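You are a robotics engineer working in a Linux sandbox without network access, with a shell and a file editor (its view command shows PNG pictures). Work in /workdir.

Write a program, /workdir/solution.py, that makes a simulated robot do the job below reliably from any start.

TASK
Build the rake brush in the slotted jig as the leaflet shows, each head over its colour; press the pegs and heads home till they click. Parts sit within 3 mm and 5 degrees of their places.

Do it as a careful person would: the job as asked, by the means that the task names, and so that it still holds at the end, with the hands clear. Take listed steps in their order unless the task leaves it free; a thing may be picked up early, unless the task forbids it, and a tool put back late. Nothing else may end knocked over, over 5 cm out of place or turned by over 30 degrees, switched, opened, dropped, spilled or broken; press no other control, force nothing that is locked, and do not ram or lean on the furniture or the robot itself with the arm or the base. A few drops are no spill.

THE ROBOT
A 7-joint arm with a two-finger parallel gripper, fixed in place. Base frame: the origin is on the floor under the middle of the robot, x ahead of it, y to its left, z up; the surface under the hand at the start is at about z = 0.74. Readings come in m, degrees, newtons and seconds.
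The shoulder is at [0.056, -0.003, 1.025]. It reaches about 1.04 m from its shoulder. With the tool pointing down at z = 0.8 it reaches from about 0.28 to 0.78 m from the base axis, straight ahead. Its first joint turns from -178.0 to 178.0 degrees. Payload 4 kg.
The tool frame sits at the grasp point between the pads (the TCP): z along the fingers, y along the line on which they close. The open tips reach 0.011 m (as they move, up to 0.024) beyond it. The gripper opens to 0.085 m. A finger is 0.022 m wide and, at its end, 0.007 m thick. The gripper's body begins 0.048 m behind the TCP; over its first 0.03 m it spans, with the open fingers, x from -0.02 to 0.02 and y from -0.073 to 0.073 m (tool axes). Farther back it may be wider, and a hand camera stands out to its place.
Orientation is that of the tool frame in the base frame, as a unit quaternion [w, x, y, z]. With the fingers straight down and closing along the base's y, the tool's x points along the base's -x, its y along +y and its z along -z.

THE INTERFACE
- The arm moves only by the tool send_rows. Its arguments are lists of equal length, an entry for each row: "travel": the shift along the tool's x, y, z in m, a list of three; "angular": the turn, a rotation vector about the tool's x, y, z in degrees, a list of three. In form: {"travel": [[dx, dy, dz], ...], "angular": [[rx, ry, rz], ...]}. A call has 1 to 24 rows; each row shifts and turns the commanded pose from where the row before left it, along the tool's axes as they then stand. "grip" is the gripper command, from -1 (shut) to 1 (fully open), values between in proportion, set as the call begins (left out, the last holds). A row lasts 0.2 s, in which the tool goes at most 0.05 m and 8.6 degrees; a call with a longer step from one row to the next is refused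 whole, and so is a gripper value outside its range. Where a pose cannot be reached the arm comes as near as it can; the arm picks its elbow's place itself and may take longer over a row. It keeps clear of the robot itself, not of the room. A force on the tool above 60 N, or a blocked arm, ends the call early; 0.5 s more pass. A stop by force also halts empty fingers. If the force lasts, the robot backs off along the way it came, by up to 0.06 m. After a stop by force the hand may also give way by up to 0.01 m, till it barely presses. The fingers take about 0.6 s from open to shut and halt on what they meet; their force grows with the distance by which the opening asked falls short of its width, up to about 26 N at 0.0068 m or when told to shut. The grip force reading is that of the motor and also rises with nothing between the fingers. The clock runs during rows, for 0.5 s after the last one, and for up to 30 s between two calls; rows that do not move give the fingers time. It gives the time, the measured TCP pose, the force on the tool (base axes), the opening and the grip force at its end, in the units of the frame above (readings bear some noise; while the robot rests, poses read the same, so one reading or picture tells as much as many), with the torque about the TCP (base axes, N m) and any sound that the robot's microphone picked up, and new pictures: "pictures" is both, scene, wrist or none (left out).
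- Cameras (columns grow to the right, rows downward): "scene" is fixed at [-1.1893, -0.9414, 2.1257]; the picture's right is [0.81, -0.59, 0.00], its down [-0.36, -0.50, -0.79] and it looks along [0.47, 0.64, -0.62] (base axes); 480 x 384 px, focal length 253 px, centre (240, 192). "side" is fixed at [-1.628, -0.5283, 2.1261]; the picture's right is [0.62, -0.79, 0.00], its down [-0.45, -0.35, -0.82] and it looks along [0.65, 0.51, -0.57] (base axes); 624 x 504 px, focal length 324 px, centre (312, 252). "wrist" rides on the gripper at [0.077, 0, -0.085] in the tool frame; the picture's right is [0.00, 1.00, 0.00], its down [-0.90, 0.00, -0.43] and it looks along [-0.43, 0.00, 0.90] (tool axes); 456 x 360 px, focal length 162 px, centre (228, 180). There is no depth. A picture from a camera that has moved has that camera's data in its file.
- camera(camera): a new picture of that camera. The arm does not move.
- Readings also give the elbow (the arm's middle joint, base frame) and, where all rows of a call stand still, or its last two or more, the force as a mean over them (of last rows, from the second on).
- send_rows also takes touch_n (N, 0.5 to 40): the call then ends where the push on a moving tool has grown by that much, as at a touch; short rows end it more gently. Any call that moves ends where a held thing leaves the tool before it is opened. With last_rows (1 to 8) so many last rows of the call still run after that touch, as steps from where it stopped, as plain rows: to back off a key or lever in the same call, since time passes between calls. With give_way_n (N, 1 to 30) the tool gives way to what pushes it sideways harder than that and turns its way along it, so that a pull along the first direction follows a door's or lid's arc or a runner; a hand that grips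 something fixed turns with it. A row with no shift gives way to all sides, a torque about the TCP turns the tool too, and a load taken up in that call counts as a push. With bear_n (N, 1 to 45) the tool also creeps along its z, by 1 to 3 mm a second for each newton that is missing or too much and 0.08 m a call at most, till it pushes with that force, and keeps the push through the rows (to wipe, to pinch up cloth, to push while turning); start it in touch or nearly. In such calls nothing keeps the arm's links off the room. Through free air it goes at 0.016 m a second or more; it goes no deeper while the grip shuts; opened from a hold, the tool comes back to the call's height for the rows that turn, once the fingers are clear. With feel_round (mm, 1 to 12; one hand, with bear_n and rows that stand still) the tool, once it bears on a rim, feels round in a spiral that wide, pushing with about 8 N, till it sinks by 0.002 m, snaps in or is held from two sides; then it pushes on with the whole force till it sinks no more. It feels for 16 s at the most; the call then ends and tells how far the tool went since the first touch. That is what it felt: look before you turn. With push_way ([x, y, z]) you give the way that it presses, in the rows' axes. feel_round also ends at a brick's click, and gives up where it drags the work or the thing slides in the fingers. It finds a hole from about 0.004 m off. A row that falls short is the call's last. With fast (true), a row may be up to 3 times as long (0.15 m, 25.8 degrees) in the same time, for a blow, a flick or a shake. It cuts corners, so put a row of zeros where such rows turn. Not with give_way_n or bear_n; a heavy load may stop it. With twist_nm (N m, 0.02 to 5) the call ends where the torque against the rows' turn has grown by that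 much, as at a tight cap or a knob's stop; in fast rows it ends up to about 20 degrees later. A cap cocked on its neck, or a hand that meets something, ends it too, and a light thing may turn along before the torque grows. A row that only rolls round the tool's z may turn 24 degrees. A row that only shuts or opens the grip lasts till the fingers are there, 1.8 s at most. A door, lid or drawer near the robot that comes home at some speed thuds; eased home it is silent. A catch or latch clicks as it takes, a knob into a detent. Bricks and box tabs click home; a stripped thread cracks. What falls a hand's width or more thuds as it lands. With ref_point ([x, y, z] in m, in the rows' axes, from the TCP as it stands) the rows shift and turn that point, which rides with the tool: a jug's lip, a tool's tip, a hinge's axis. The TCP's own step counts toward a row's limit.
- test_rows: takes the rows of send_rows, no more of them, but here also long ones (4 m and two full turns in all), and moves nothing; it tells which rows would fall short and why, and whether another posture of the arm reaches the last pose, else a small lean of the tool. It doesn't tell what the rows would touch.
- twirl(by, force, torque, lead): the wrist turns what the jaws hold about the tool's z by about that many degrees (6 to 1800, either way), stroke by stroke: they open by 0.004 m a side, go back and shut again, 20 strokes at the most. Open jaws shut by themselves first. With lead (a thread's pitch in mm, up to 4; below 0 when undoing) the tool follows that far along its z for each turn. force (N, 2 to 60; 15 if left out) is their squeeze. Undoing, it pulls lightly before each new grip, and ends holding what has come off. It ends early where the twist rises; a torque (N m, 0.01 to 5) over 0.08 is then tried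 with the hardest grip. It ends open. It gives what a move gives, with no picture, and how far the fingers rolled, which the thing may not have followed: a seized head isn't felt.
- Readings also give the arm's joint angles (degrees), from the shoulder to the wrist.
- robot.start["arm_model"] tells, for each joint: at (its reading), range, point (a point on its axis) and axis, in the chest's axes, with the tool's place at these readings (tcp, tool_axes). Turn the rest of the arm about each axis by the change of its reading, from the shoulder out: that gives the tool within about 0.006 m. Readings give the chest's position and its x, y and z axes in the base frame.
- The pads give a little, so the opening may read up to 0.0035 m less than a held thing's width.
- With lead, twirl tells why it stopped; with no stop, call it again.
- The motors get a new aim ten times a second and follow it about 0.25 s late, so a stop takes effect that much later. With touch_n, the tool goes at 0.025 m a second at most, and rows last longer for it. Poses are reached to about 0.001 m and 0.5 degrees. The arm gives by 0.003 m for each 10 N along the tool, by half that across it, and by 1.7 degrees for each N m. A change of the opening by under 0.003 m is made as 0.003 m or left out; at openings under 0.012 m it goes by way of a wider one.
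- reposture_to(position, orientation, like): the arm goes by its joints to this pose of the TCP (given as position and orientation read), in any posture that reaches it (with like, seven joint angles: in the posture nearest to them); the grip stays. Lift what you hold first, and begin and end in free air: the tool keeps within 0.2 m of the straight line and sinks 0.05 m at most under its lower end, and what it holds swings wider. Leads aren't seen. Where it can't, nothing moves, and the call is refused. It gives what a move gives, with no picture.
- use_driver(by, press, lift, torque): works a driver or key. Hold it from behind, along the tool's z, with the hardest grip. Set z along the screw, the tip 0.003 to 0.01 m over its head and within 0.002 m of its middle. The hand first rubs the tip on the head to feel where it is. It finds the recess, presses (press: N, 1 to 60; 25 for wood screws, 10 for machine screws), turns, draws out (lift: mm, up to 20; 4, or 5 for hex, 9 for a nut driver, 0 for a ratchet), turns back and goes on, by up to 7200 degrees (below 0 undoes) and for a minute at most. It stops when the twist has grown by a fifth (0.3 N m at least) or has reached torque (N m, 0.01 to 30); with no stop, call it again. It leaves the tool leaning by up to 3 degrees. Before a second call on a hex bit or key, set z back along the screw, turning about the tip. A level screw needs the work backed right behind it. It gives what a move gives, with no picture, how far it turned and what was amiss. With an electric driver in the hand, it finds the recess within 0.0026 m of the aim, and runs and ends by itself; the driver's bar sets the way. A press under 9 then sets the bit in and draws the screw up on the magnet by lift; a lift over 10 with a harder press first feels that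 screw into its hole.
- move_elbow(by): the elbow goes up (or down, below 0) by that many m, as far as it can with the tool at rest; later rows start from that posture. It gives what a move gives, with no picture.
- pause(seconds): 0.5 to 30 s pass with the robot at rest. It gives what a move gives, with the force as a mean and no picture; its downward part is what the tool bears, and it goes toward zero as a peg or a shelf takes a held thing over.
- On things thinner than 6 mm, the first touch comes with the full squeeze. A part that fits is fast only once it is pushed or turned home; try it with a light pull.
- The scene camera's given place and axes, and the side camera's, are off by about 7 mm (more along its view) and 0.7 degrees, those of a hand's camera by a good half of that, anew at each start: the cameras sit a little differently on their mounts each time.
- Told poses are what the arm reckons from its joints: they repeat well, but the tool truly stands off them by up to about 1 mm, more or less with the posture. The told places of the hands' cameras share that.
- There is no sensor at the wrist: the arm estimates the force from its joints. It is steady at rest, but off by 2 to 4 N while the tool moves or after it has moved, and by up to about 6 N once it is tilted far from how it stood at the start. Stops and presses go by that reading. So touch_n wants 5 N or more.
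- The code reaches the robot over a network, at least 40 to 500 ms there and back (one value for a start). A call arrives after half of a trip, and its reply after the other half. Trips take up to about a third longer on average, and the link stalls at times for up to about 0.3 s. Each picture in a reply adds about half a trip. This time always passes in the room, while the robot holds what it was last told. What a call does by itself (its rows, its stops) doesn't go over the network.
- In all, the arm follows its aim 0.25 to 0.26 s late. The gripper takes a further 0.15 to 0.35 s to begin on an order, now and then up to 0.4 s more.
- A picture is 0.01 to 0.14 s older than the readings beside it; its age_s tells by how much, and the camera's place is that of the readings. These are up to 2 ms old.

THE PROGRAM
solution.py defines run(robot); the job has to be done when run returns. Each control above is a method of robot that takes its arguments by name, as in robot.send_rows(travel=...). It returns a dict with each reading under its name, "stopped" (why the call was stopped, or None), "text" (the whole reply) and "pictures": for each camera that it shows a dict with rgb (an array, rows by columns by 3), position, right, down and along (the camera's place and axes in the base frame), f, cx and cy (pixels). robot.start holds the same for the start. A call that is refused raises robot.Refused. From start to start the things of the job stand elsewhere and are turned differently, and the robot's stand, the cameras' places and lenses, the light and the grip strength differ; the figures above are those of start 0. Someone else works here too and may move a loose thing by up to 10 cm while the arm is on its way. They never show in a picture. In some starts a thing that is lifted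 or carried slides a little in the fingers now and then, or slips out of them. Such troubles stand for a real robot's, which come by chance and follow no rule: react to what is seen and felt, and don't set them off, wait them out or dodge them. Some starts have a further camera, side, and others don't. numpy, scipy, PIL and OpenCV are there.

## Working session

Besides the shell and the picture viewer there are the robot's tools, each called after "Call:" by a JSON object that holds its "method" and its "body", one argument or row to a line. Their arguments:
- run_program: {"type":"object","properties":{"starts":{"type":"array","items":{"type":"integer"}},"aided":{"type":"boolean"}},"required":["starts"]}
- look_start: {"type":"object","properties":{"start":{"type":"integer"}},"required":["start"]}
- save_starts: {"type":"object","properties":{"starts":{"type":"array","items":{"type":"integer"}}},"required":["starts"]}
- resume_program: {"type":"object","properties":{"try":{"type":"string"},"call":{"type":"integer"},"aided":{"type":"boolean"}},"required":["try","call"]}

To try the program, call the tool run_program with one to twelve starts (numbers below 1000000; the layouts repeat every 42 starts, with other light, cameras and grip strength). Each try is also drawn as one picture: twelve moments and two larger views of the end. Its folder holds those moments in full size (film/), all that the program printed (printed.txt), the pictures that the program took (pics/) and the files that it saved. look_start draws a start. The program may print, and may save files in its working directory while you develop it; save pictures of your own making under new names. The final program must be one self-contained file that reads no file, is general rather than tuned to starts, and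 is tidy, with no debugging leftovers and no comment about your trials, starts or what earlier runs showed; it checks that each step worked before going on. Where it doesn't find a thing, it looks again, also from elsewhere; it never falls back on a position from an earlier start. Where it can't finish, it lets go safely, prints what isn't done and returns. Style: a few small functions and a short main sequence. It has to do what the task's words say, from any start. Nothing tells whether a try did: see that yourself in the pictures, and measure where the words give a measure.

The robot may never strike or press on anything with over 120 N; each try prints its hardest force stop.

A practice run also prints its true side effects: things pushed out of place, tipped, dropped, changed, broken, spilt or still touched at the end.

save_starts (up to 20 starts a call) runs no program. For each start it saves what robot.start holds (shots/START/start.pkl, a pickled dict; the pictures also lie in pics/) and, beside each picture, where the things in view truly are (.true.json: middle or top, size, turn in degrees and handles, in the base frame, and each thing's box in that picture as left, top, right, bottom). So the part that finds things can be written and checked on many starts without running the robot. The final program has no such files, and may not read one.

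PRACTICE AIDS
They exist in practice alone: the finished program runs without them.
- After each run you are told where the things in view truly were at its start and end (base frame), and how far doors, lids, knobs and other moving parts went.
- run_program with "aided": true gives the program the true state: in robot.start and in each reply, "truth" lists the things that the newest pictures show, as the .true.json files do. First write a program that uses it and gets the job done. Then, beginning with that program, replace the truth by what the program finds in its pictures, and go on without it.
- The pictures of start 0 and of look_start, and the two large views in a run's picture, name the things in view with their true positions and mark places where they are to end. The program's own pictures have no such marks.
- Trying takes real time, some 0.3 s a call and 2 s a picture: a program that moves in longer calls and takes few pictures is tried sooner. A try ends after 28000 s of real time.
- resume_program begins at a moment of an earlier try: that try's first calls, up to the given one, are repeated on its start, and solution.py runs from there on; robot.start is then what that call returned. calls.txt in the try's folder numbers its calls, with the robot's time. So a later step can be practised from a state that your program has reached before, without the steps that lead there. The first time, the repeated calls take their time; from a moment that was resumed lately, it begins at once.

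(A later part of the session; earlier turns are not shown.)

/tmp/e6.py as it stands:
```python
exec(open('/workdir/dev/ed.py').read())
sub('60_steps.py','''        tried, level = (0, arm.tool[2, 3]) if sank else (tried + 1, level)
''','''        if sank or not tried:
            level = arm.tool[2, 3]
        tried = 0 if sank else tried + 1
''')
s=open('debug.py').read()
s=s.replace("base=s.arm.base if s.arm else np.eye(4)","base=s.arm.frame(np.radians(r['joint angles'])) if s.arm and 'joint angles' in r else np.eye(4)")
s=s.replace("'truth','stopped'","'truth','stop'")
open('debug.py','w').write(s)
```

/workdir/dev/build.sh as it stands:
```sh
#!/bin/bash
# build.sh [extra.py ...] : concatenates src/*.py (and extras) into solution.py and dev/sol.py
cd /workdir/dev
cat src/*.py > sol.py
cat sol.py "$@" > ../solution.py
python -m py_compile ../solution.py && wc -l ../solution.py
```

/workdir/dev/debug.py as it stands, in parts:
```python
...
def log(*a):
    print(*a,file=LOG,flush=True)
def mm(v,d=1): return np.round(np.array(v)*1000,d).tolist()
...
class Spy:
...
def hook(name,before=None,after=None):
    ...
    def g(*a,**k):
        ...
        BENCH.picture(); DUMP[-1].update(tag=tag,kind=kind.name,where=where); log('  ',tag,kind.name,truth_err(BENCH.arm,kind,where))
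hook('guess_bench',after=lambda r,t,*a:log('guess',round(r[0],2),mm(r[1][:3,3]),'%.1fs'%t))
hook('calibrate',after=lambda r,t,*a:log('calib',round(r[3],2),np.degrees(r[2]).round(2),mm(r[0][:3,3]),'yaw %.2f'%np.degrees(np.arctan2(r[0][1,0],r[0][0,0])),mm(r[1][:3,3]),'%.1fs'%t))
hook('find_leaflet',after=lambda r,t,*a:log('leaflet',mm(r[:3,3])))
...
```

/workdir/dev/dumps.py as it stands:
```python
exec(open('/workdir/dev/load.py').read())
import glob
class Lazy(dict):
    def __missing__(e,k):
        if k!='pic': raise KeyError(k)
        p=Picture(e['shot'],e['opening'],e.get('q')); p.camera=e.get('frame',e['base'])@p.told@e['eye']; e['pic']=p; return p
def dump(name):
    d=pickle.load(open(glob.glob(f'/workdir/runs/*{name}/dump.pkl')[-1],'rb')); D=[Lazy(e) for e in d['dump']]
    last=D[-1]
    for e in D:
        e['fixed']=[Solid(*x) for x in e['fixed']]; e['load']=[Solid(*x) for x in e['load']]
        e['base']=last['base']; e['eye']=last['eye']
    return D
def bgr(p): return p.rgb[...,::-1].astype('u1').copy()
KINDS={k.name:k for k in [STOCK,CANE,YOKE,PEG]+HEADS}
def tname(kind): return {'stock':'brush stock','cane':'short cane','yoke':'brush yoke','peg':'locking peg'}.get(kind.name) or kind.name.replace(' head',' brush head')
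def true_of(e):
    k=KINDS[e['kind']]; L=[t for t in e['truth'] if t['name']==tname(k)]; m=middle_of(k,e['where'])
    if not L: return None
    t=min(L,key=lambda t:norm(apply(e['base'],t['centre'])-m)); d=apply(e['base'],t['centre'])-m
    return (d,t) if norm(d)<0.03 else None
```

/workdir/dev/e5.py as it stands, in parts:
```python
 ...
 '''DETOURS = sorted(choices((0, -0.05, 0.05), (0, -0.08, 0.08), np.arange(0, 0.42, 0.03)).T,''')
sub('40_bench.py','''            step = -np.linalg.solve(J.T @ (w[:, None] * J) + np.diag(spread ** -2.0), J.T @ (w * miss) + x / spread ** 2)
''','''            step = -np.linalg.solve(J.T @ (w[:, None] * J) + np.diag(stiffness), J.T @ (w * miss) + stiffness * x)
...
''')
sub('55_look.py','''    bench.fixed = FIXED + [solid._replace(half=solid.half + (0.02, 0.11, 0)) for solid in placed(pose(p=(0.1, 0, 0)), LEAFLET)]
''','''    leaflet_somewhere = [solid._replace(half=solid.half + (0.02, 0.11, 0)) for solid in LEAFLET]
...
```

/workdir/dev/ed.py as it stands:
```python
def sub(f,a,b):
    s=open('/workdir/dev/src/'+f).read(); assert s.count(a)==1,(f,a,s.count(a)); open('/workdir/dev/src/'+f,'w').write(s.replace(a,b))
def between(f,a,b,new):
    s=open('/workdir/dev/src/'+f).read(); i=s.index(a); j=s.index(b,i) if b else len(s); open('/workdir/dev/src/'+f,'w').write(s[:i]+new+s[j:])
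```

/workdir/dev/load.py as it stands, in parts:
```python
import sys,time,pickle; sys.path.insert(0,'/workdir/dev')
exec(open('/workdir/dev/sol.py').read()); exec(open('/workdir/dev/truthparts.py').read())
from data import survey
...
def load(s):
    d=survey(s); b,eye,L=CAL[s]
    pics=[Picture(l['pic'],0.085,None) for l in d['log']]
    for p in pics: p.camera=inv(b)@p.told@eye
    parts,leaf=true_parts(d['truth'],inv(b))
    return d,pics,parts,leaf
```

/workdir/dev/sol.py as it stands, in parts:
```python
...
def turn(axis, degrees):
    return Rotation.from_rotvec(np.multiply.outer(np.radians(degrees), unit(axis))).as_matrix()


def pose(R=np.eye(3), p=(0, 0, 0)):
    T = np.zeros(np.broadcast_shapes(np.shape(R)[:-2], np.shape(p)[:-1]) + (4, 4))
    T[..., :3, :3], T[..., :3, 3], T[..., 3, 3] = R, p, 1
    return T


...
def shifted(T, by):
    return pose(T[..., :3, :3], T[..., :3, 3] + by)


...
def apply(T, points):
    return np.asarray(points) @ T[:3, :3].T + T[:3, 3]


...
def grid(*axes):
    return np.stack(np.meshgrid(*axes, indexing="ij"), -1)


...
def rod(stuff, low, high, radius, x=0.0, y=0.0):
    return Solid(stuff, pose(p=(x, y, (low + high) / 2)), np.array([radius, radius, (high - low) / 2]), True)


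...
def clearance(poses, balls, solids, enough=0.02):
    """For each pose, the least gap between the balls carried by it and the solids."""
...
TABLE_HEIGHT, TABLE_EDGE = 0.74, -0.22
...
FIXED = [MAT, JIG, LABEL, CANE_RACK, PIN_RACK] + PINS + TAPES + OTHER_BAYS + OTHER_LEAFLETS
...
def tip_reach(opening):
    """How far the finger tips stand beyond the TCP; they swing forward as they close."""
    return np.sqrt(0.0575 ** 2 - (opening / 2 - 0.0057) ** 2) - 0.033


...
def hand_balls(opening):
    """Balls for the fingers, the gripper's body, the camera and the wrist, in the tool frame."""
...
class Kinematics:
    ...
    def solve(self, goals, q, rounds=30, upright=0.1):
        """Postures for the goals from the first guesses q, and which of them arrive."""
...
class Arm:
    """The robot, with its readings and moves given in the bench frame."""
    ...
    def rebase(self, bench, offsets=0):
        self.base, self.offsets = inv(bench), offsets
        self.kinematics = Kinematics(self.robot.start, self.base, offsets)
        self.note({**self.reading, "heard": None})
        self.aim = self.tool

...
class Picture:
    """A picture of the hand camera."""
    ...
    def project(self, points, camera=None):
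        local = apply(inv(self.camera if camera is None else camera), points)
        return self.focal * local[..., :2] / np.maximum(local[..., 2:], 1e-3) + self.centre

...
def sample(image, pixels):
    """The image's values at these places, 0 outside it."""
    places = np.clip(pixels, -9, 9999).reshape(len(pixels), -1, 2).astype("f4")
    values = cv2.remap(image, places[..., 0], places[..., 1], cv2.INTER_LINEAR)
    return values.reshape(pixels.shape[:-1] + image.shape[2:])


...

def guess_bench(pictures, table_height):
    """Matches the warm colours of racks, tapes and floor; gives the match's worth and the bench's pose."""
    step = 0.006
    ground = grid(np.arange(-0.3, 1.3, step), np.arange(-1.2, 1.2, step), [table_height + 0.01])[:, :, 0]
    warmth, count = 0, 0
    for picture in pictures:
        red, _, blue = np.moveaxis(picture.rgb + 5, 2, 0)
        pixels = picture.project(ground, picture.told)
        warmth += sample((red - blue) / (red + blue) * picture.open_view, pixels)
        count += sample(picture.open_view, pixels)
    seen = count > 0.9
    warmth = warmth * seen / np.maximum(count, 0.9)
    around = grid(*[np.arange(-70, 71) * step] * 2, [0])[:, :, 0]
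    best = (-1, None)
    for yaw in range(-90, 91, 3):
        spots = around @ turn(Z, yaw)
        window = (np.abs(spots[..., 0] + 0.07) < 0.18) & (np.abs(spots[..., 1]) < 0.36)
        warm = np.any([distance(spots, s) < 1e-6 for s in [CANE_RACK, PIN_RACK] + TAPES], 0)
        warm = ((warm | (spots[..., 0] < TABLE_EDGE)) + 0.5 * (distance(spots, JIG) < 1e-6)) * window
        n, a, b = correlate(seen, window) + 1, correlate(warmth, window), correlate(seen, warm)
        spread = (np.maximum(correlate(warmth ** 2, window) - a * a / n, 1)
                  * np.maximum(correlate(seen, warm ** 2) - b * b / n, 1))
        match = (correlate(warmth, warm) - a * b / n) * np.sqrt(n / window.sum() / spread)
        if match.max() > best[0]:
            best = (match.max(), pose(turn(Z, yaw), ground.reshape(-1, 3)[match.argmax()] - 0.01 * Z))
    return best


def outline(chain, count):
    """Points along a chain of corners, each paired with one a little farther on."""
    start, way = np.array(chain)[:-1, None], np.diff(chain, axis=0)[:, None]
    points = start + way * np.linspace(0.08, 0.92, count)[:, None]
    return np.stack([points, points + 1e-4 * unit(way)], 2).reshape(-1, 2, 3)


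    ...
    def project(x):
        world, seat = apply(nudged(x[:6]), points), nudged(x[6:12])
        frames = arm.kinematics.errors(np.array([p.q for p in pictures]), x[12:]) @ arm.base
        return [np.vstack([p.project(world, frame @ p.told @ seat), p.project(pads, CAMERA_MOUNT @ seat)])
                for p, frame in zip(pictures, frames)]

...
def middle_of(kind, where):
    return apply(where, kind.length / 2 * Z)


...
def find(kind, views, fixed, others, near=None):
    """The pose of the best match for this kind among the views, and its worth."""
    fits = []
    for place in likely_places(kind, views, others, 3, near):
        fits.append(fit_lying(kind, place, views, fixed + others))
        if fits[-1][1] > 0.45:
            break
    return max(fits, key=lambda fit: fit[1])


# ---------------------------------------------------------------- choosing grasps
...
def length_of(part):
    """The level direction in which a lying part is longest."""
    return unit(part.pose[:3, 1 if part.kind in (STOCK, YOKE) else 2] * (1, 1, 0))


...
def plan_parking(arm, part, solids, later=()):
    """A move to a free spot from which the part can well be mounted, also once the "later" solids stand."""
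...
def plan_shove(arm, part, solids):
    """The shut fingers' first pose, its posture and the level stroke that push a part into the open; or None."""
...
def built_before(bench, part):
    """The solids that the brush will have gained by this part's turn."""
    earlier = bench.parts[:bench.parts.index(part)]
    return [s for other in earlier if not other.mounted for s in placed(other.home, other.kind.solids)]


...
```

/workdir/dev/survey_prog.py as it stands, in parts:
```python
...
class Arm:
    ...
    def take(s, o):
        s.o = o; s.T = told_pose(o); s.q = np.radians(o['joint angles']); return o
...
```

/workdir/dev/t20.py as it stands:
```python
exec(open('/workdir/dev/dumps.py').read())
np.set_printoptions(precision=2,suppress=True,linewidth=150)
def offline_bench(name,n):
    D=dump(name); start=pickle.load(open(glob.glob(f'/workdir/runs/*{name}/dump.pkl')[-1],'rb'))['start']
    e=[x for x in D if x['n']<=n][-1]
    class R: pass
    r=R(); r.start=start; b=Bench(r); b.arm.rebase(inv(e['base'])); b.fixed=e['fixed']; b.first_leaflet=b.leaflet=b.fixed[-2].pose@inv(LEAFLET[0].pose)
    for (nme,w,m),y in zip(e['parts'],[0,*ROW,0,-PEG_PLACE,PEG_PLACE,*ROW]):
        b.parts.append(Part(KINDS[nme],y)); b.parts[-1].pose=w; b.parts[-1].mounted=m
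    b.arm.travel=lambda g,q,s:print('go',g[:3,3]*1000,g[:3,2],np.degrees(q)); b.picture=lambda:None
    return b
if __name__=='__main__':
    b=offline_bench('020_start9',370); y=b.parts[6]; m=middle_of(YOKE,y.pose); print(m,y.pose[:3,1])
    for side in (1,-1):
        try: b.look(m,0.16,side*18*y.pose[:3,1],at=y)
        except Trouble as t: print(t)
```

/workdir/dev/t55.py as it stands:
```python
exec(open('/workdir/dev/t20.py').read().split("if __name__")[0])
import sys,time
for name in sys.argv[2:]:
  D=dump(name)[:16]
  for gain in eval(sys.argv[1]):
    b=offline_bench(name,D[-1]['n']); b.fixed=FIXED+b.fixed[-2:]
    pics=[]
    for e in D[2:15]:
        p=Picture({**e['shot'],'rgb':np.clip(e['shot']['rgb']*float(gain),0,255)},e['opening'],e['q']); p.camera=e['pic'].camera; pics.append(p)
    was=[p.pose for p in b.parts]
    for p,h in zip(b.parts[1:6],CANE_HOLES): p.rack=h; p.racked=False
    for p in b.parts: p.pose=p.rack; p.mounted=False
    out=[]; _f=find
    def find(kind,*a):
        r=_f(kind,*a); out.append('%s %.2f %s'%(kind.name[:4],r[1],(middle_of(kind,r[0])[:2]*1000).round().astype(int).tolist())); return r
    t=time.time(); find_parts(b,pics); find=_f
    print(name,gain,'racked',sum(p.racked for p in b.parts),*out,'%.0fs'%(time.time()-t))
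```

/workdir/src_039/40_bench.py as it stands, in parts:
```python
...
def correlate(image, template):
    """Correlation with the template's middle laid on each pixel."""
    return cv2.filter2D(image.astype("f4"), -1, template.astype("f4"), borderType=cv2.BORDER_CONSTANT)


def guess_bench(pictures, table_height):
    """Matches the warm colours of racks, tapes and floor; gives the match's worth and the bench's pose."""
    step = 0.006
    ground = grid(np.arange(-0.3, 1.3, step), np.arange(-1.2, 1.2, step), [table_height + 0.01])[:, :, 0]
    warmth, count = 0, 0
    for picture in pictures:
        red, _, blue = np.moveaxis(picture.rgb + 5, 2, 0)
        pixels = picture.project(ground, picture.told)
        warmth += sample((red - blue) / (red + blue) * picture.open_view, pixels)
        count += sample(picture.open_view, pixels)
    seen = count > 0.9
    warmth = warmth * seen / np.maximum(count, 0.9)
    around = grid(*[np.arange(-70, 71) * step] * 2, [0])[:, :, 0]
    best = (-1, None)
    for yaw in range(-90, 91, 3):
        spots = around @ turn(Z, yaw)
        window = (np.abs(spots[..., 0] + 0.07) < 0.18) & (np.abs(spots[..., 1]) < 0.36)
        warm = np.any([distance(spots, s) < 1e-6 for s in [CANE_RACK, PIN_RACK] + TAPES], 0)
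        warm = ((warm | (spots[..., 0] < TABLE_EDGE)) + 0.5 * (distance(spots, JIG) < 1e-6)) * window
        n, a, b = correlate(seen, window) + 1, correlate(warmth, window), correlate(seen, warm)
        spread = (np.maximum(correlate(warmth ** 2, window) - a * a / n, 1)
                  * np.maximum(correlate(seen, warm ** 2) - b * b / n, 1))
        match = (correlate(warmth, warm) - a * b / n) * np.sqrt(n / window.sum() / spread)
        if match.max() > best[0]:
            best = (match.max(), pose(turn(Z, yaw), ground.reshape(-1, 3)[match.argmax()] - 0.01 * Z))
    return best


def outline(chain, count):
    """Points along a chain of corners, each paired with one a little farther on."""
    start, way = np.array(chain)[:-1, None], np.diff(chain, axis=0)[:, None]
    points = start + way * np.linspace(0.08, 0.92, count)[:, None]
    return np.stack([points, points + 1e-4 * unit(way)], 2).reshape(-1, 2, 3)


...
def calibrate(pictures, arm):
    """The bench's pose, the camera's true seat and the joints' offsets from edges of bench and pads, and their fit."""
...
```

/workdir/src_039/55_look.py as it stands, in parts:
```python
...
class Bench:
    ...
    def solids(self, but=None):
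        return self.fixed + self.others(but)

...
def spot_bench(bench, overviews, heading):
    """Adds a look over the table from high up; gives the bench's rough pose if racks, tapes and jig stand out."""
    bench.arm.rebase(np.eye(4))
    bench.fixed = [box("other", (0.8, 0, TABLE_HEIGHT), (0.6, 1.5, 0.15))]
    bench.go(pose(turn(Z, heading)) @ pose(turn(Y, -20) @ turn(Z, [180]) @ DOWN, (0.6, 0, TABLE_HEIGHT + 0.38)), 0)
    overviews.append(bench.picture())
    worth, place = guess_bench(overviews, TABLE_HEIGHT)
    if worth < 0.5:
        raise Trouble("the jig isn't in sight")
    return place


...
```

```bash
cd /workdir/dev; sed -i "s#'src/#'#" e6.py; python e6.py && ./build.sh debug.py; timeout 550 python t55.py '(1,1.1,1.2)' 039_start127; timeout 200 python t55.py '(1,)' 039_start135 039_start128
```

```text
1615 ../solution.py
039_start127 1 racked 5 hemp 0.72 [-17, -224] heat 0.60 [-105, 19] rush 0.68 [86, -235] pine 0.64 [-110, -165] flax 0.61 [-155, -12] stoc 0.59 [-135, 166] yoke 0.64 [-136, -251] peg 0.68 [2, -75] peg 0.66 [-16, 174] 17s
039_start127 1.1 racked 5 hemp 0.72 [-17, -224] heat 0.60 [-105, 19] rush 0.68 [86, -235] pine 0.64 [-110, -165] flax 0.61 [-155, -12] stoc 0.52 [-135, 166] yoke 0.62 [-136, -251] peg 0.67 [2, -75] peg 0.66 [-16, 174] 17s
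039_start127 1.2 racked 5 hemp 0.71 [-17, -224] heat 0.59 [-105, 19] rush 0.67 [86, -235] pine 0.62 [-110, -165] flax 0.60 [-155, -12] stoc 0.29 [-135, 165] yoke 0.56 [-136, -251] peg 0.67 [2, -75] peg 0.66 [-16, 174] 17s
039_start135 1 racked 5 hemp 0.66 [-83, -163] heat 0.57 [-31, -236] rush 0.61 [-89, -231] pine 0.52 [-150, -233] flax 0.53 [33, -304] stoc 0.87 [-128, 96] yoke 0.58 [133, -310] peg 0.71 [97, -28] peg 0.66 [79, 21] 15s
039_start128 1 racked 5 hemp 0.66 [41, -71] heat 0.52 [94, -188] rush 0.69 [-128, 10] pine 0.53 [-201, -51] flax 0.64 [-18, -107] stoc 0.85 [-108, 209] yoke 0.64 [-98, -274] peg 0.60 [97, 141] peg 0.52 [110, 278] 15s
```

```bash
cd /workdir; grep -h '^guess' runs/0[23]*/log.txt | awk '{print $2}' | sort -n | tr '\n' ' '; echo; grep -h '^calib' runs/0[23]*/log.txt | awk '{print $2}' | sort -n | tr '\n' ' '; cd dev; cat > t56.py <<'E'
exec(open('/workdir/dev/t20.py').read().split("if __name__")[0])
import sys,inspect
src=open('sol.py').read(); i=src.index('def guess_bench'); j=src.index('def outline')
exec(src[i:j].replace("        if match.max() > best[0]:","        M.append(match)\n        if match.max() > best[0]:").replace("    return best","    return best,ground"))
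for name in sys.argv[2:]:
  D=dump(name)[:2]
  for gain in eval(sys.argv[1]):
    pics=[Picture({**e['shot'],'rgb':np.clip(e['shot']['rgb']*float(gain),0,255)},e['opening'],e['q']) for e in D]
    M=[]; (w,p),g=guess_bench(pics,TABLE_HEIGHT); M=np.array(M); far=norm(g[...,:2]-p[:2,3],axis=-1)>0.06
    k=np.unravel_index((M*far).argmax(),M.shape)
    print(name,gain,'%.2f'%w,p[:2,3].round(3),'second %.2f'%(M*far).max(),g[k[1],k[2],:2].round(2),k[0]*3-90)
    if gain==1 and '127' in name: cv2.imwrite('/tmp/o127.png',np.hstack([bgr(p) for p in pics]))
E
timeout 500 python t56.py '(1,1.15)' 039_start127 039_start128 039_start129 039_start130 039_start131 039_start133 039_start136
```

```text
0.53 0.57 0.57 0.58 0.58 0.58 0.58 0.59 0.59 0.6 0.6 0.6 0.6 0.6 0.61 0.61 0.61 0.61 0.62 0.62 0.62 0.62 0.63 0.63 0.63 0.63 0.63 0.64 0.64 0.64 0.64 0.64 0.64 0.64 0.64 0.64 0.64 0.65 0.65 0.65 0.65 0.65 0.65 0.66 0.66 0.66 0.66 0.66 0.66 0.66 0.66 0.67 0.67 0.67 0.67 0.67 0.67 0.67 0.67 0.67 0.67 0.67 0.67 0.67 0.67 0.68 0.68 0.68 0.68 0.68 0.69 0.69 0.69 0.69 0.69 0.69 0.7 0.71 0.71 0.71 0.71 0.72 0.72 0.73 
0.74 0.78 0.85 0.85 0.85 0.86 0.86 0.87 0.87 0.87 0.87 0.87 0.87 0.88 0.88 0.88 0.88 0.88 0.88 0.89 0.89 0.89 0.89 0.89 0.89 0.89 0.89 0.89 0.89 0.89 0.89 0.89 0.89 0.89 0.89 0.9 0.9 0.9 0.9 0.9 0.9 0.9 0.9 0.9 0.9 0.9 0.9 0.9 0.9 0.9 0.9 0.9 0.9 0.9 0.9 0.91 0.91 0.91 0.91 0.91 0.91 0.91 0.92 0.92 0.92 0.92 0.92 0.92 0.92 0.92 0.92 0.92 0.92 0.92 0.92 0.92 0.93 0.93 0.93 0.93 0.93 0.93 0.93 0.93 039_start127 1 0.53 [ 0.67 -0.1 ] second 0.45 [ 0.67 -0.04] 0
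039_start127 1.15 0.45 [ 0.67 -0.11] second 0.44 [ 0.67 -0.05] 0
039_start128 1 0.64 [0.57 0.  ] second 0.50 [0.57 0.06] 0
039_start128 1.15 0.64 [0.57 0.  ] second 0.50 [0.57 0.06] 0
039_start129 1 0.70 [ 0.62 -0.1 ] second 0.50 [ 0.62 -0.04] 0
039_start129 1.15 0.70 [ 0.62 -0.1 ] second 0.50 [ 0.62 -0.04] 0
039_start130 1 0.66 [ 0.67 -0.05] second 0.51 [0.67 0.01] 0
039_start130 1.15 0.66 [ 0.67 -0.05] second 0.51 [0.67 0.01] 0
039_start131 1 0.64 [ 0.62 -0.1 ] second 0.58 [ 0.61 -0.46] 0
039_start131 1.15 0.64 [ 0.62 -0.1 ] second 0.58 [ 0.61 -0.46] 0
039_start133 1 0.61 [ 0.52 -0.15] second 0.43 [ 0.52 -0.09] 0
039_start133 1.15 0.60 [ 0.52 -0.15] second 0.43 [ 0.52 -0.09] 0
039_start136 1 0.67 [ 0.67 -0.1 ] second 0.52 [ 0.67 -0.47] 0
039_start136 1.15 0.67 [ 0.67 -0.1 ] second 0.51 [ 0.67 -0.47] 0
```

```bash
cd /workdir/dev; ls ../runs/039_start131/pics | head -12; cat ../runs/039_start131/pics/000_wrist.json | head -c 600; echo; ls ../runs | tr '\n' ' '
```

```text
000_scene.json
000_scene.png
000_side.json
000_side.png
000_wrist.json
000_wrist.png
001_wrist.json
001_wrist.png
006_wrist.json
006_wrist.png
009_wrist.json
009_wrist.png
{"position": [0.2591, -0.3114, 1.1708], "right": [-0.0012, 1.0, -0.0025], "down": [0.9021, 0.0021, 0.4315], "along": [0.4316, -0.0018, -0.9021], "f": 161.8, "cx": 228.0, "cy": 180.0, "age_s": 0.123}
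002_start1 003_start2 005_start0 005_start1 006_start0 007_start1 007_start2 007_start3 007_start4 007_start5 007_start6 007_start7 008_start10 008_start11 008_start12 008_start13 008_start14 008_start15 008_start16 008_start17 008_start18 008_start19 008_start8 008_start9 009_start0 010_start2 011_start6 012_start6 013_start6 014_start6 015_start6 016_start6 017_start6 018_start0 019_start1 019_start2 019_start6 020_start0 020_start2 020_start3 020_start4 020_start5 020_start7 020_start8 020_start9 021_start0 021_start10 021_start11 021_start2 021_start3 021_start4 021_start7 021_start9 022_start12 022_start13 022_start14 022_start15 022_start16 022_start17 022_start18 022_start19 023_start13 024_start13 024_start18 025_start12 025_start13 025_start15 025_start19 025_start20 025_start21 026_start20 027_start20 028_start20 028_start22 028_start23 028_start24 028_start25 028_start26 028_start27 028_start28 029_start28 030_start28 031_start42 031_start43 031_start44 031_start45 031_start46 031_start47 031_start48 031_start49 031_start50 031_start51 031_start52 031_start53 032_start47 033_start47 034_start48 035_start26 036_start43 036_start45 036_start46 036_start50 036_start54 036_start55 036_start89 036_start90 037_start56 037_start57 037_start58 037_start59 037_start60 037_start61 037_start62 037_start63 038_start64 038_start65 038_start66 038_start67 038_start68 038_start69 038_start70 038_start84 039_start127 039_start128 039_start129 039_start130 039_start131 039_start133 039_start135 039_start136 
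```

```bash
cd /workdir/dev; cat > ov.py <<'E'
exec(open('/workdir/dev/sol.py').read())
import glob,json,re,sys,os
from PIL import Image
def overview(run,gain=1):
    pics=[]
    for f in sorted(glob.glob(run+'/pics/*_wrist.png'))[1:3]:
        c=json.load(open(f[:-3]+'json')); c['rgb']=np.clip(np.array(Image.open(f).convert('RGB'))*float(gain),0,255); pics.append(Picture(c,0.085,None))
    m=re.search(r'^calib .*?\] \[(.*?)\] yaw (\S+)',open(run+'/log.txt').read(),re.M)
    return pics,np.array(eval(m[1]))/1000,float(m[2])
RUNS=[r for r in sorted(glob.glob('/workdir/runs/03[1679]_*')+glob.glob('/workdir/runs/038_*')+glob.glob('/workdir/runs/028_*')) if os.path.exists(r+'/log.txt') and 'calib' in open(r+'/log.txt').read() and os.path.exists(r+'/pics')]
def margins(runs,gain=1):
    src=open('/workdir/dev/sol.py').read(); i=src.index('def guess_bench'); j=src.index('def outline')
    exec(src[i:j].replace("        if match.max() > best[0]:","        M.append(match)\n        if match.max() > best[0]:").replace("    return best","    return best,ground"),globals())
    global M
    for run in runs:
        pics,p,yaw=overview(run,gain); M=[]; (w,T),g=guess_bench(pics,TABLE_HEIGHT); M=np.array(M); far=norm(g[...,:2]-p[:2],axis=-1)>0.1
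        k=np.unravel_index((M*far).argmax(),M.shape); w2=(M*far).max()
        print(run[-9:].split('t')[-1],'%.2f/%.2f'%(w,w2),'%s'%('!! ' if w-w2<0.1 else ''),end='')
        if w-w2<0.1 or norm(T[:2,3]-p[:2])>0.015: print((T[:2,3]-p[:2]).round(3),((g[k[1],k[2]]-p)@turn(Z,yaw))[:2].round(2),end='')
        print(' | ',end='',flush=True)
if __name__=='__main__': margins(RUNS)
E
timeout 570 python ov.py
```

```text
20 0.63/0.40  | 22 0.67/0.53  | 23 0.66/0.40  | 24 0.61/0.57 !! [-0.005 -0.002] [-0.01 -0.41] | 25 0.65/0.50  | 26 0.63/0.45  | 27 0.64/0.52  | 28 0.69/0.41  | 42 0.61/0.40  | 43 0.65/0.42  | 44 0.62/0.41  | 45 0.67/0.47  | 46 0.58/0.42  | 47 0.64/0.45  | 48 0.64/0.42  | 49 0.58/0.56 !! [0.002 0.006] [ 0.64 -0.2 ] | 50 0.65/0.46  | 51 0.69/0.54  | 52 0.69/0.48  | 53 0.69/0.51  | 43 0.65/0.42  | 45 0.67/0.46  | 46 0.58/0.41  | 50 0.65/0.46  | 54 0.67/0.46  | 55 0.67/0.53  | 89 0.67/0.44  | 90 0.67/0.38  | 56 0.57/0.39  | 57 0.68/0.53  | 58 0.71/0.55  | 59 0.57/0.51 !! [0.002 0.004] [ 0.63 -0.08] | 60 0.66/0.51  | 61 0.69/0.51  | 62 0.59/0.59 !! [-0.006  0.001] [-0.01 -0.41] | 63 0.62/0.42  | 64 0.61/0.49  | 65 0.65/0.42  | 66 0.59/0.54 !! [-0.004 -0.002] [-0.   -0.38] | 67 0.62/0.40  | 68 0.64/0.47  | 69 0.64/0.54  | 70 0.71/0.43  | 84 0.60/0.49  | 127 0.53/0.37  | 128 0.64/0.43  | 129 0.70/0.49  | 130 0.66/0.47  | 131 0.64/0.58 !! [-0.002  0.004] [-0.01 -0.36] | 133 0.61/0.39  | 135 0.73/0.45  | 136 0.67/0.52  | 
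```

```bash
cd /workdir/dev; cat > t57.py <<'E'
exec(open('/workdir/dev/ov.py').read().split("if __name__")[0])
step=0.006; ground=grid(np.arange(-0.3,1.3,step),np.arange(-1.2,1.2,step),[.75])[:,:,0]
rows=[]
for s in ('037_start62','031_start49','039_start127'):
    pics,p,yaw=overview('/workdir/runs/'+s); print(s,p,yaw)
    W=C=0
    for pic in pics:
        r,_,b=np.moveaxis(pic.rgb+5,2,0); px=pic.project(ground,pic.told); W+=sample((r-b)/(r+b)*pic.open_view,px); C+=sample(pic.open_view,px)
    w=np.uint8(np.clip(W/np.maximum(C,.9)*500+60*(C>.9),0,255))[::-1,::-1]
    w=cv2.cvtColor(cv2.resize(w,(540,360)),cv2.COLOR_GRAY2BGR)
    rows.append(np.hstack([p.rgb[...,::-1].astype('u1') for p in pics]+[w]))
cv2.imwrite('/tmp/ov.png',np.vstack(rows))
E
python t57.py
```

```text
037_start62 [ 0.5697 -0.0489  0.74  ] 0.1
031_start49 [ 0.5197 -0.1501  0.74  ] 0.02
039_start127 [ 0.67   -0.0982  0.74  ] 0.2
```

View /tmp/ov.png

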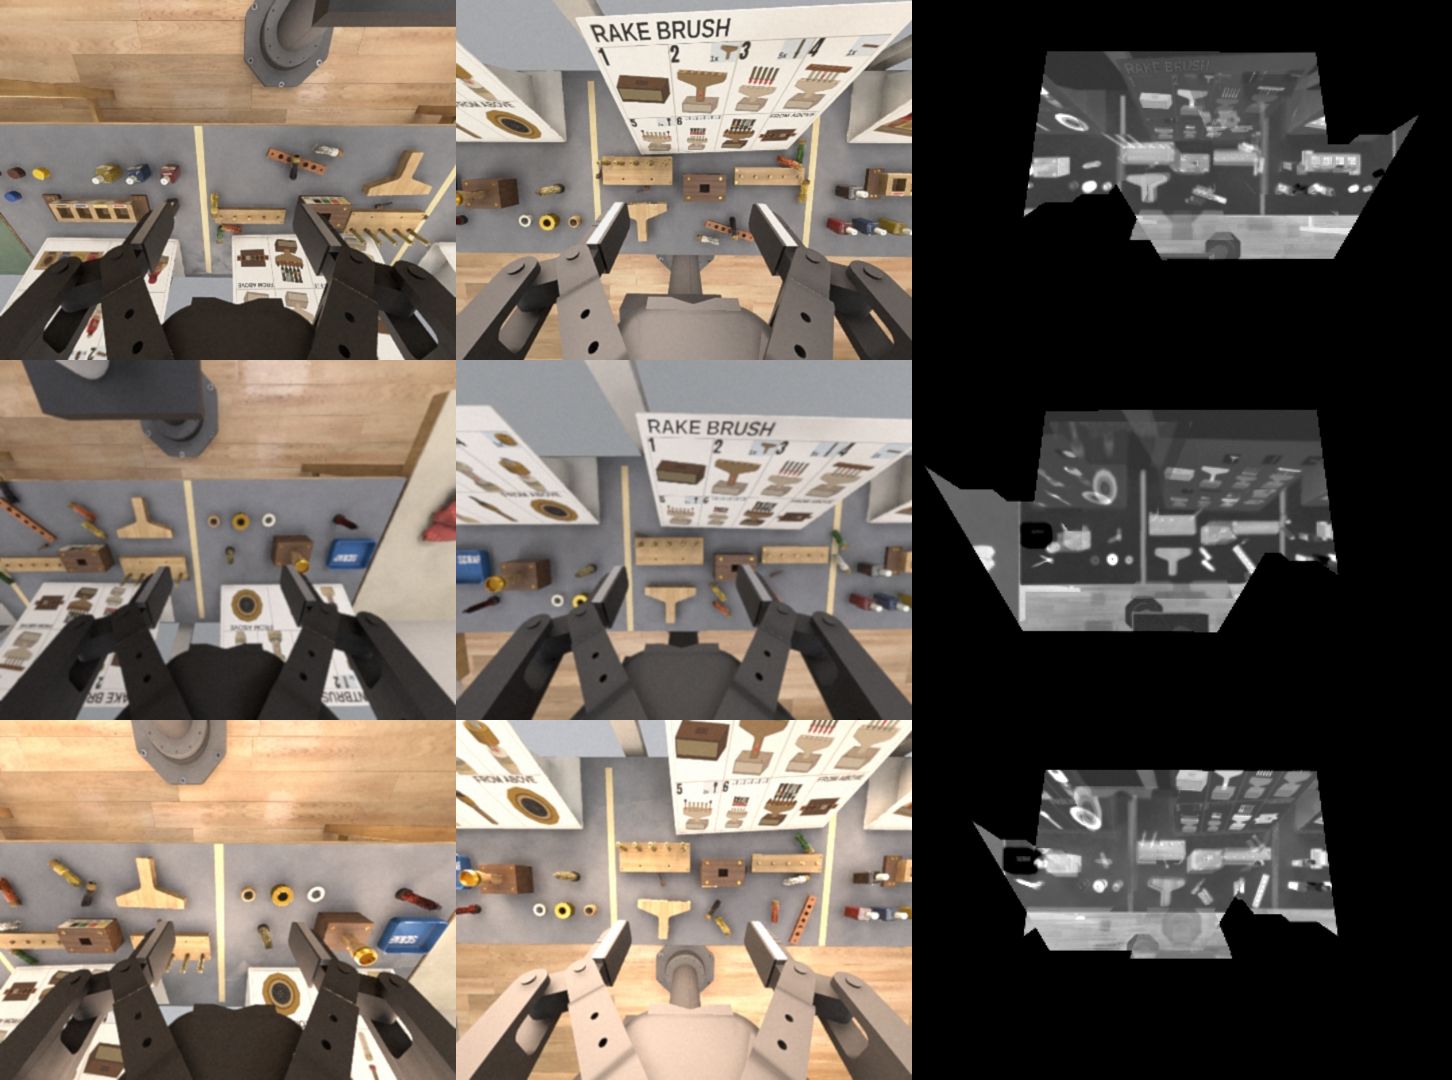

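```bash
cd /workdir/dev; cat > e7.py <<'E'
exec(open('ed.py').read())
sub('40_bench.py','''def guess_bench(pictures, table_height):
    """Matches the warm colours of racks, tapes and floor; gives the match's worth and the bench's pose."""
    step = 0.006
    ground = grid(np.arange(-0.3, 1.3, step), np.arange(-1.2, 1.2, step), [table_height + 0.01])[:, :, 0]''',
'''def guess_bench(pictures):
    """Matches the warm colours of racks, tapes and floor; gives the worth and the pose of the best few matches."""
    step, yaws, matches = 0.006, range(-90, 91, 3), []
    ground = grid(np.arange(-0.3, 1.3, step), np.arange(-1.2, 1.2, step), [TABLE_HEIGHT + 0.01])[:, :, 0]''')
sub('40_bench.py','''    best = (-1, None)
    for yaw in range(-90, 91, 3):''','''    for yaw in yaws:''')
between('40_bench.py','''        match = (correlate(warmth, warm)''','''

def outline(''','''        matches.append((correlate(warmth, warm) - a * b / n) * np.sqrt(n / window.sum() / spread))
    match, yaw = np.max(matches, 0), np.take(yaws, np.argmax(matches, 0))
    for _ in range(4):
        best = np.unravel_index(match.argmax(), match.shape)
        yield match[best], pose(turn(Z, yaw[best]), ground[best] - 0.01 * Z)
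        match[norm(ground - ground[best], axis=2) < 0.12] = -1
''')
E
python e7.py; ./build.sh; cat > t58.py <<'E'
exec(open('/workdir/dev/ov.py').read().split("if __name__")[0])
import pickle
class R: pass
r=R(); r.start=pickle.load(open(sorted(glob.glob('/workdir/shots/*/start.pkl'))[0],'rb')); arm=Arm(r)
seen=set()
for run in RUNS[int(sys.argv[1])::2]:
    pics,p,yaw=overview(run); out=[]
    for pic in pics: pic.q=arm.q
    for w,T in guess_bench(pics):
        arm.rebase(T); c=calibrate(pics,arm); out.append((norm(T[:2,3]-p[:2])<0.03,w,c[3],norm(c[0][:2,3]-p[:2])))
    t=[o for o in out if o[0]]; f=max((o for o in out if not o[0]),key=lambda o:o[1]+o[2])
    print(run.split('t')[-1],'%.2f+%.2f (%.0f) vs %.2f+%.2f'%(*t[0][1:3],t[0][3]*1000,*f[1:3]),'y%.0f'%yaw,end=' | ',flush=True)
E
timeout 550 python t58.py 0 > /tmp/a0 & timeout 550 python t58.py 1 > /tmp/a1; wait; cat /tmp/a0 /tmp/a1
```

```text
1529 ../solution.py
20 0.63+0.88 (1) vs 0.38+0.46 y0 | 23 0.66+0.94 (1) vs 0.39+0.26 y0 | 25 0.65+0.98 (1) vs 0.50+0.29 y0 | 27 0.64+0.95 (1) vs 0.52+0.30 y0 | 42 0.61+0.89 (0) vs 0.38+0.32 y-45 | 44 0.62+0.97 (1) vs 0.39+0.35 y0 | 46 0.58+0.92 (0) vs 0.42+0.39 y0 | 48 0.64+0.96 (0) vs 0.42+0.37 y0 | 50 0.65+0.94 (0) vs 0.46+0.34 y0 | 52 0.69+0.92 (1) vs 0.48+0.30 y0 | 43 0.65+0.87 (1) vs 0.42+0.32 y0 | 46 0.58+0.93 (0) vs 0.41+0.38 y0 | 54 0.67+0.97 (1) vs 0.43+0.27 y0 | 89 0.67+0.92 (1) vs 0.44+0.31 y0 | 56 0.57+0.95 (1) vs 0.35+0.40 y0 | 58 0.71+0.94 (1) vs 0.55+0.33 y0 | 60 0.66+0.97 (0) vs 0.51+0.36 y0 | 62 0.59+0.86 (1) vs 0.59+0.34 y0 | 64 0.61+0.91 (1) vs 0.49+0.30 y-0 | 66 0.59+0.82 (1) vs 0.54+0.34 y45 | 68 0.64+0.96 (0) vs 0.47+0.30 y0 | 70 0.71+0.93 (0) vs 0.43+0.36 y0 | 127 0.53+0.89 (2) vs 0.35+0.31 y0 | 129 0.70+0.96 (0) vs 0.49+0.39 y-0 | 131 0.64+0.93 (0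) vs 0.58+0.33 y0 | 135 0.73+0.93 (0) vs 0.45+0.31 y0 | 22 0.67+0.93 (1) vs 0.53+0.28 y-0 | 24 0.61+0.94 (1) vs 0.57+0.31 y45 | 26 0.63+0.96 (0) vs 0.45+0.33 y0 | 28 0.69+0.95 (0) vs 0.41+0.31 y0 | 43 0.65+0.87 (1) vs 0.42+0.35 y0 | 45 0.67+0.91 (0) vs 0.47+0.27 y0 | 47 0.64+0.92 (2) vs 0.45+0.37 y0 | 49 0.58+0.90 (0) vs 0.48+0.45 y0 | 51 0.69+0.91 (2) vs 0.54+0.33 y0 | 53 0.69+0.91 (0) vs 0.51+0.33 y0 | 45 0.67+0.91 (1) vs 0.46+0.28 y0 | 50 0.65+0.96 (1) vs 0.46+0.35 y-0 | 55 0.67+0.94 (0) vs 0.53+0.36 y0 | 90 0.67+0.93 (1) vs 0.36+0.38 y0 | 57 0.68+0.92 (2) vs 0.53+0.30 y0 | 59 0.57+0.86 (1) vs 0.44+0.49 y0 | 61 0.69+0.85 (1) vs 0.51+0.27 y45 | 63 0.62+0.87 (1) vs 0.39+0.37 y0 | 65 0.65+0.88 (0) vs 0.40+0.25 y0 | 67 0.62+0.96 (1) vs 0.38+0.20 y0 | 69 0.64+0.97 (1) vs 0.54+0.32 y0 | 84 0.60+0.86 (1) vs 0.49+0.35 y-45 | 128 0.64+0.94 (0) vs 0.40+0.33 y-0 | 130 0.66+0.96 (0) vs 0.47+0.36 y0 | 133 0.61+0.95 (1) vs 0.39+0.40 y0 | 136 0.67+0.92 (1) vs 0.52+0.29 y0 | 
```

```bash
cd /workdir/dev; cat > e8.py <<'E'
exec(open('ed.py').read())
sub('55_look.py','''    worth, place = guess_bench(overviews, TABLE_HEIGHT)
    if worth < 0.5:
''','''    fits = []
    for worth, guess in guess_bench(overviews):
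        bench.arm.rebase(guess)
        place, _, _, share = calibrate(overviews, bench.arm)
        fits.append((worth + share, place))
    worth, place = max(fits, key=lambda fit: fit[0])
    if worth < 1.15:
''')
sub('55_look.py',"gives the bench's rough pose if racks, tapes and jig stand out.","gives the bench's rough pose if its colours and edges both fit.")
s=open('debug.py').read()
s=s.replace('''hook('guess_bench',after=lambda r,t,*a:log('guess',round(r[0],2),mm(r[1][:3,3]),'%.1fs'%t))\n''','')
s=s.replace('''log('calib',round''','''log('calib' if len(a[0])>8 else 'guess',round''')
open('debug.py','w').write(s)
E
python e8.py; ./build.sh debug.py
cat > t59.py <<'E'
exec(open('/workdir/dev/t20.py').read().split("if __name__")[0])
import time,sys
def case(name,n,k):
    b=offline_bench(name,n); b.fixed=FIXED+b.fixed[-2:]; p=b.parts[k]; print(name,n,p.kind.name,(middle_of(p.kind,p.pose)*1000).round(),length_of(p))
    for rep in range(3):
        t=time.time(); pk=plan_parking(b.arm,p,b.solids(p),built_before(b,p)); s=plan_shove(b.arm,p,b.solids(p))
        msg='none'
        if s:
            T,q,st=s; pen=clearance(shifted(T,np.linspace(0,1,60)[:,None]*st),hand_balls(0),p.solids())
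            msg='tip %s z %s stroke %s first contact at %.2f deepest %.1f'%((apply(T,tip_reach(0)*Z)*1000).round(),T[:3,2],(st*1000).round(),np.argmax(pen<0)/60,pen.min()*1000)
            (qq,),ok=b.arm.kinematics.solve((T@pose(p=-0.08*Z))[None],q[None],upright=0.02); msg+=' back ok %s'%ok
        print('   park',pk and round(pk.cost,1),'shove',msg,'%.0fs'%(time.time()-t),flush=True)
for c in eval(sys.argv[1]): case(*c)
E
timeout 500 python t59.py "[('039_start135',508,8),('039_start135',289,6),('039_start135',326,6),('039_start127',50,7)]"; grep -l SHOVE ../runs/0[23][0-9]*/printed.txt
```

```text
1620 ../solution.py
039_start135 508 peg [-121.  364.    6.] [-0.85  0.53  0.  ]
   park 3.4 shove tip [-145.  379.   12.] z [ 0.64  0.05 -0.77] stroke [ 79. -54.   0.] first contact at 0.07 deepest -6.6 back ok [ True] 5s
   park 3.4 shove tip [-150.  381.    8.] z [ 0.38 -0.04 -0.93] stroke [ 87. -60.   0.] first contact at 0.03 deepest -6.8 back ok [ True] 5s
   park 3.4 shove tip [-148.  381.    7.] z [ 0.34  0.02 -0.94] stroke [ 77. -57.   0.] first contact at 0.02 deepest -7.1 back ok [ True] 5s
039_start135 289 yoke [ 133. -309.    5.] [-0.79 -0.62  0.  ]
   park None shove tip [ 163. -317.   11.] z [ 0.54 -0.25 -0.81] stroke [-121.  -33.    0.] first contact at 0.03 deepest -5.8 back ok [ True] 44s
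   park None shove tip [ 162. -322.   12.] z [ 0.44 -0.49 -0.75] stroke [-126.  -32.    0.] first contact at 0.08 deepest -5.7 back ok [ True] 45s
   park None shove tip [ 145. -333.   10.] z [ 0.42 -0.37 -0.83] stroke [-118.  -25.    0.] first contact at 0.03 deepest -5.5 back ok [ True] 34s
039_start135 326 yoke [  17. -339.    5.] [-0.8 -0.6 -0. ]
   park None shove tip [  32. -358.    6.] z [ 0.24 -0.19 -0.95] stroke [-120.   13.    0.] first contact at 0.02 deepest -6.0 back ok [ True] 41s
   park None shove tip [  28. -360.    7.] z [ 0.25 -0.25 -0.94] stroke [-121.   14.    0.] first contact at 0.02 deepest -5.8 back ok [ True] 42s
   park None shove tip [ -11. -333.    7.] z [ 0.33 -0.2  -0.92] stroke [110.  52.   0.] first contact at 0.13 deepest -5.7 back ok [ True] 38s
039_start127 50 peg [  2. -75.   7.] [ 0.95 -0.3   0.  ]
   park 4.4 shove tip [ 35. -78.   4.] z [ 0.06  0.2  -0.98] stroke [-124.   14.    0.] first contact at 0.02 deepest -8.9 back ok [ True] 13s
   park 4.4 shove tip [ 32. -75.   4.] z [ 0.15  0.06 -0.99] stroke [-118.    0.    0.] first contact at 0.02 deepest -9.2 back ok [ True] 14s
   park 4.3 shove tip [ 33. -74.   7.] z [ 0.22  0.23 -0.95] stroke [-124.    0.    0.] first contact at 0.03 deepest -8.0 back ok [ True] 14s
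../runs/024_start13/printed.txt
../runs/025_start20/printed.txt
../runs/025_start21/printed.txt
../runs/026_start20/printed.txt
../runs/027_start20/printed.txt
../runs/028_start28/printed.txt
../runs/029_start28/printed.txt
../runs/030_start28/printed.txt
../runs/031_start51/printed.txt
../runs/031_start53/printed.txt
../runs/038_start70/printed.txt
../runs/039_start127/printed.txt
../runs/039_start135/printed.txt
```

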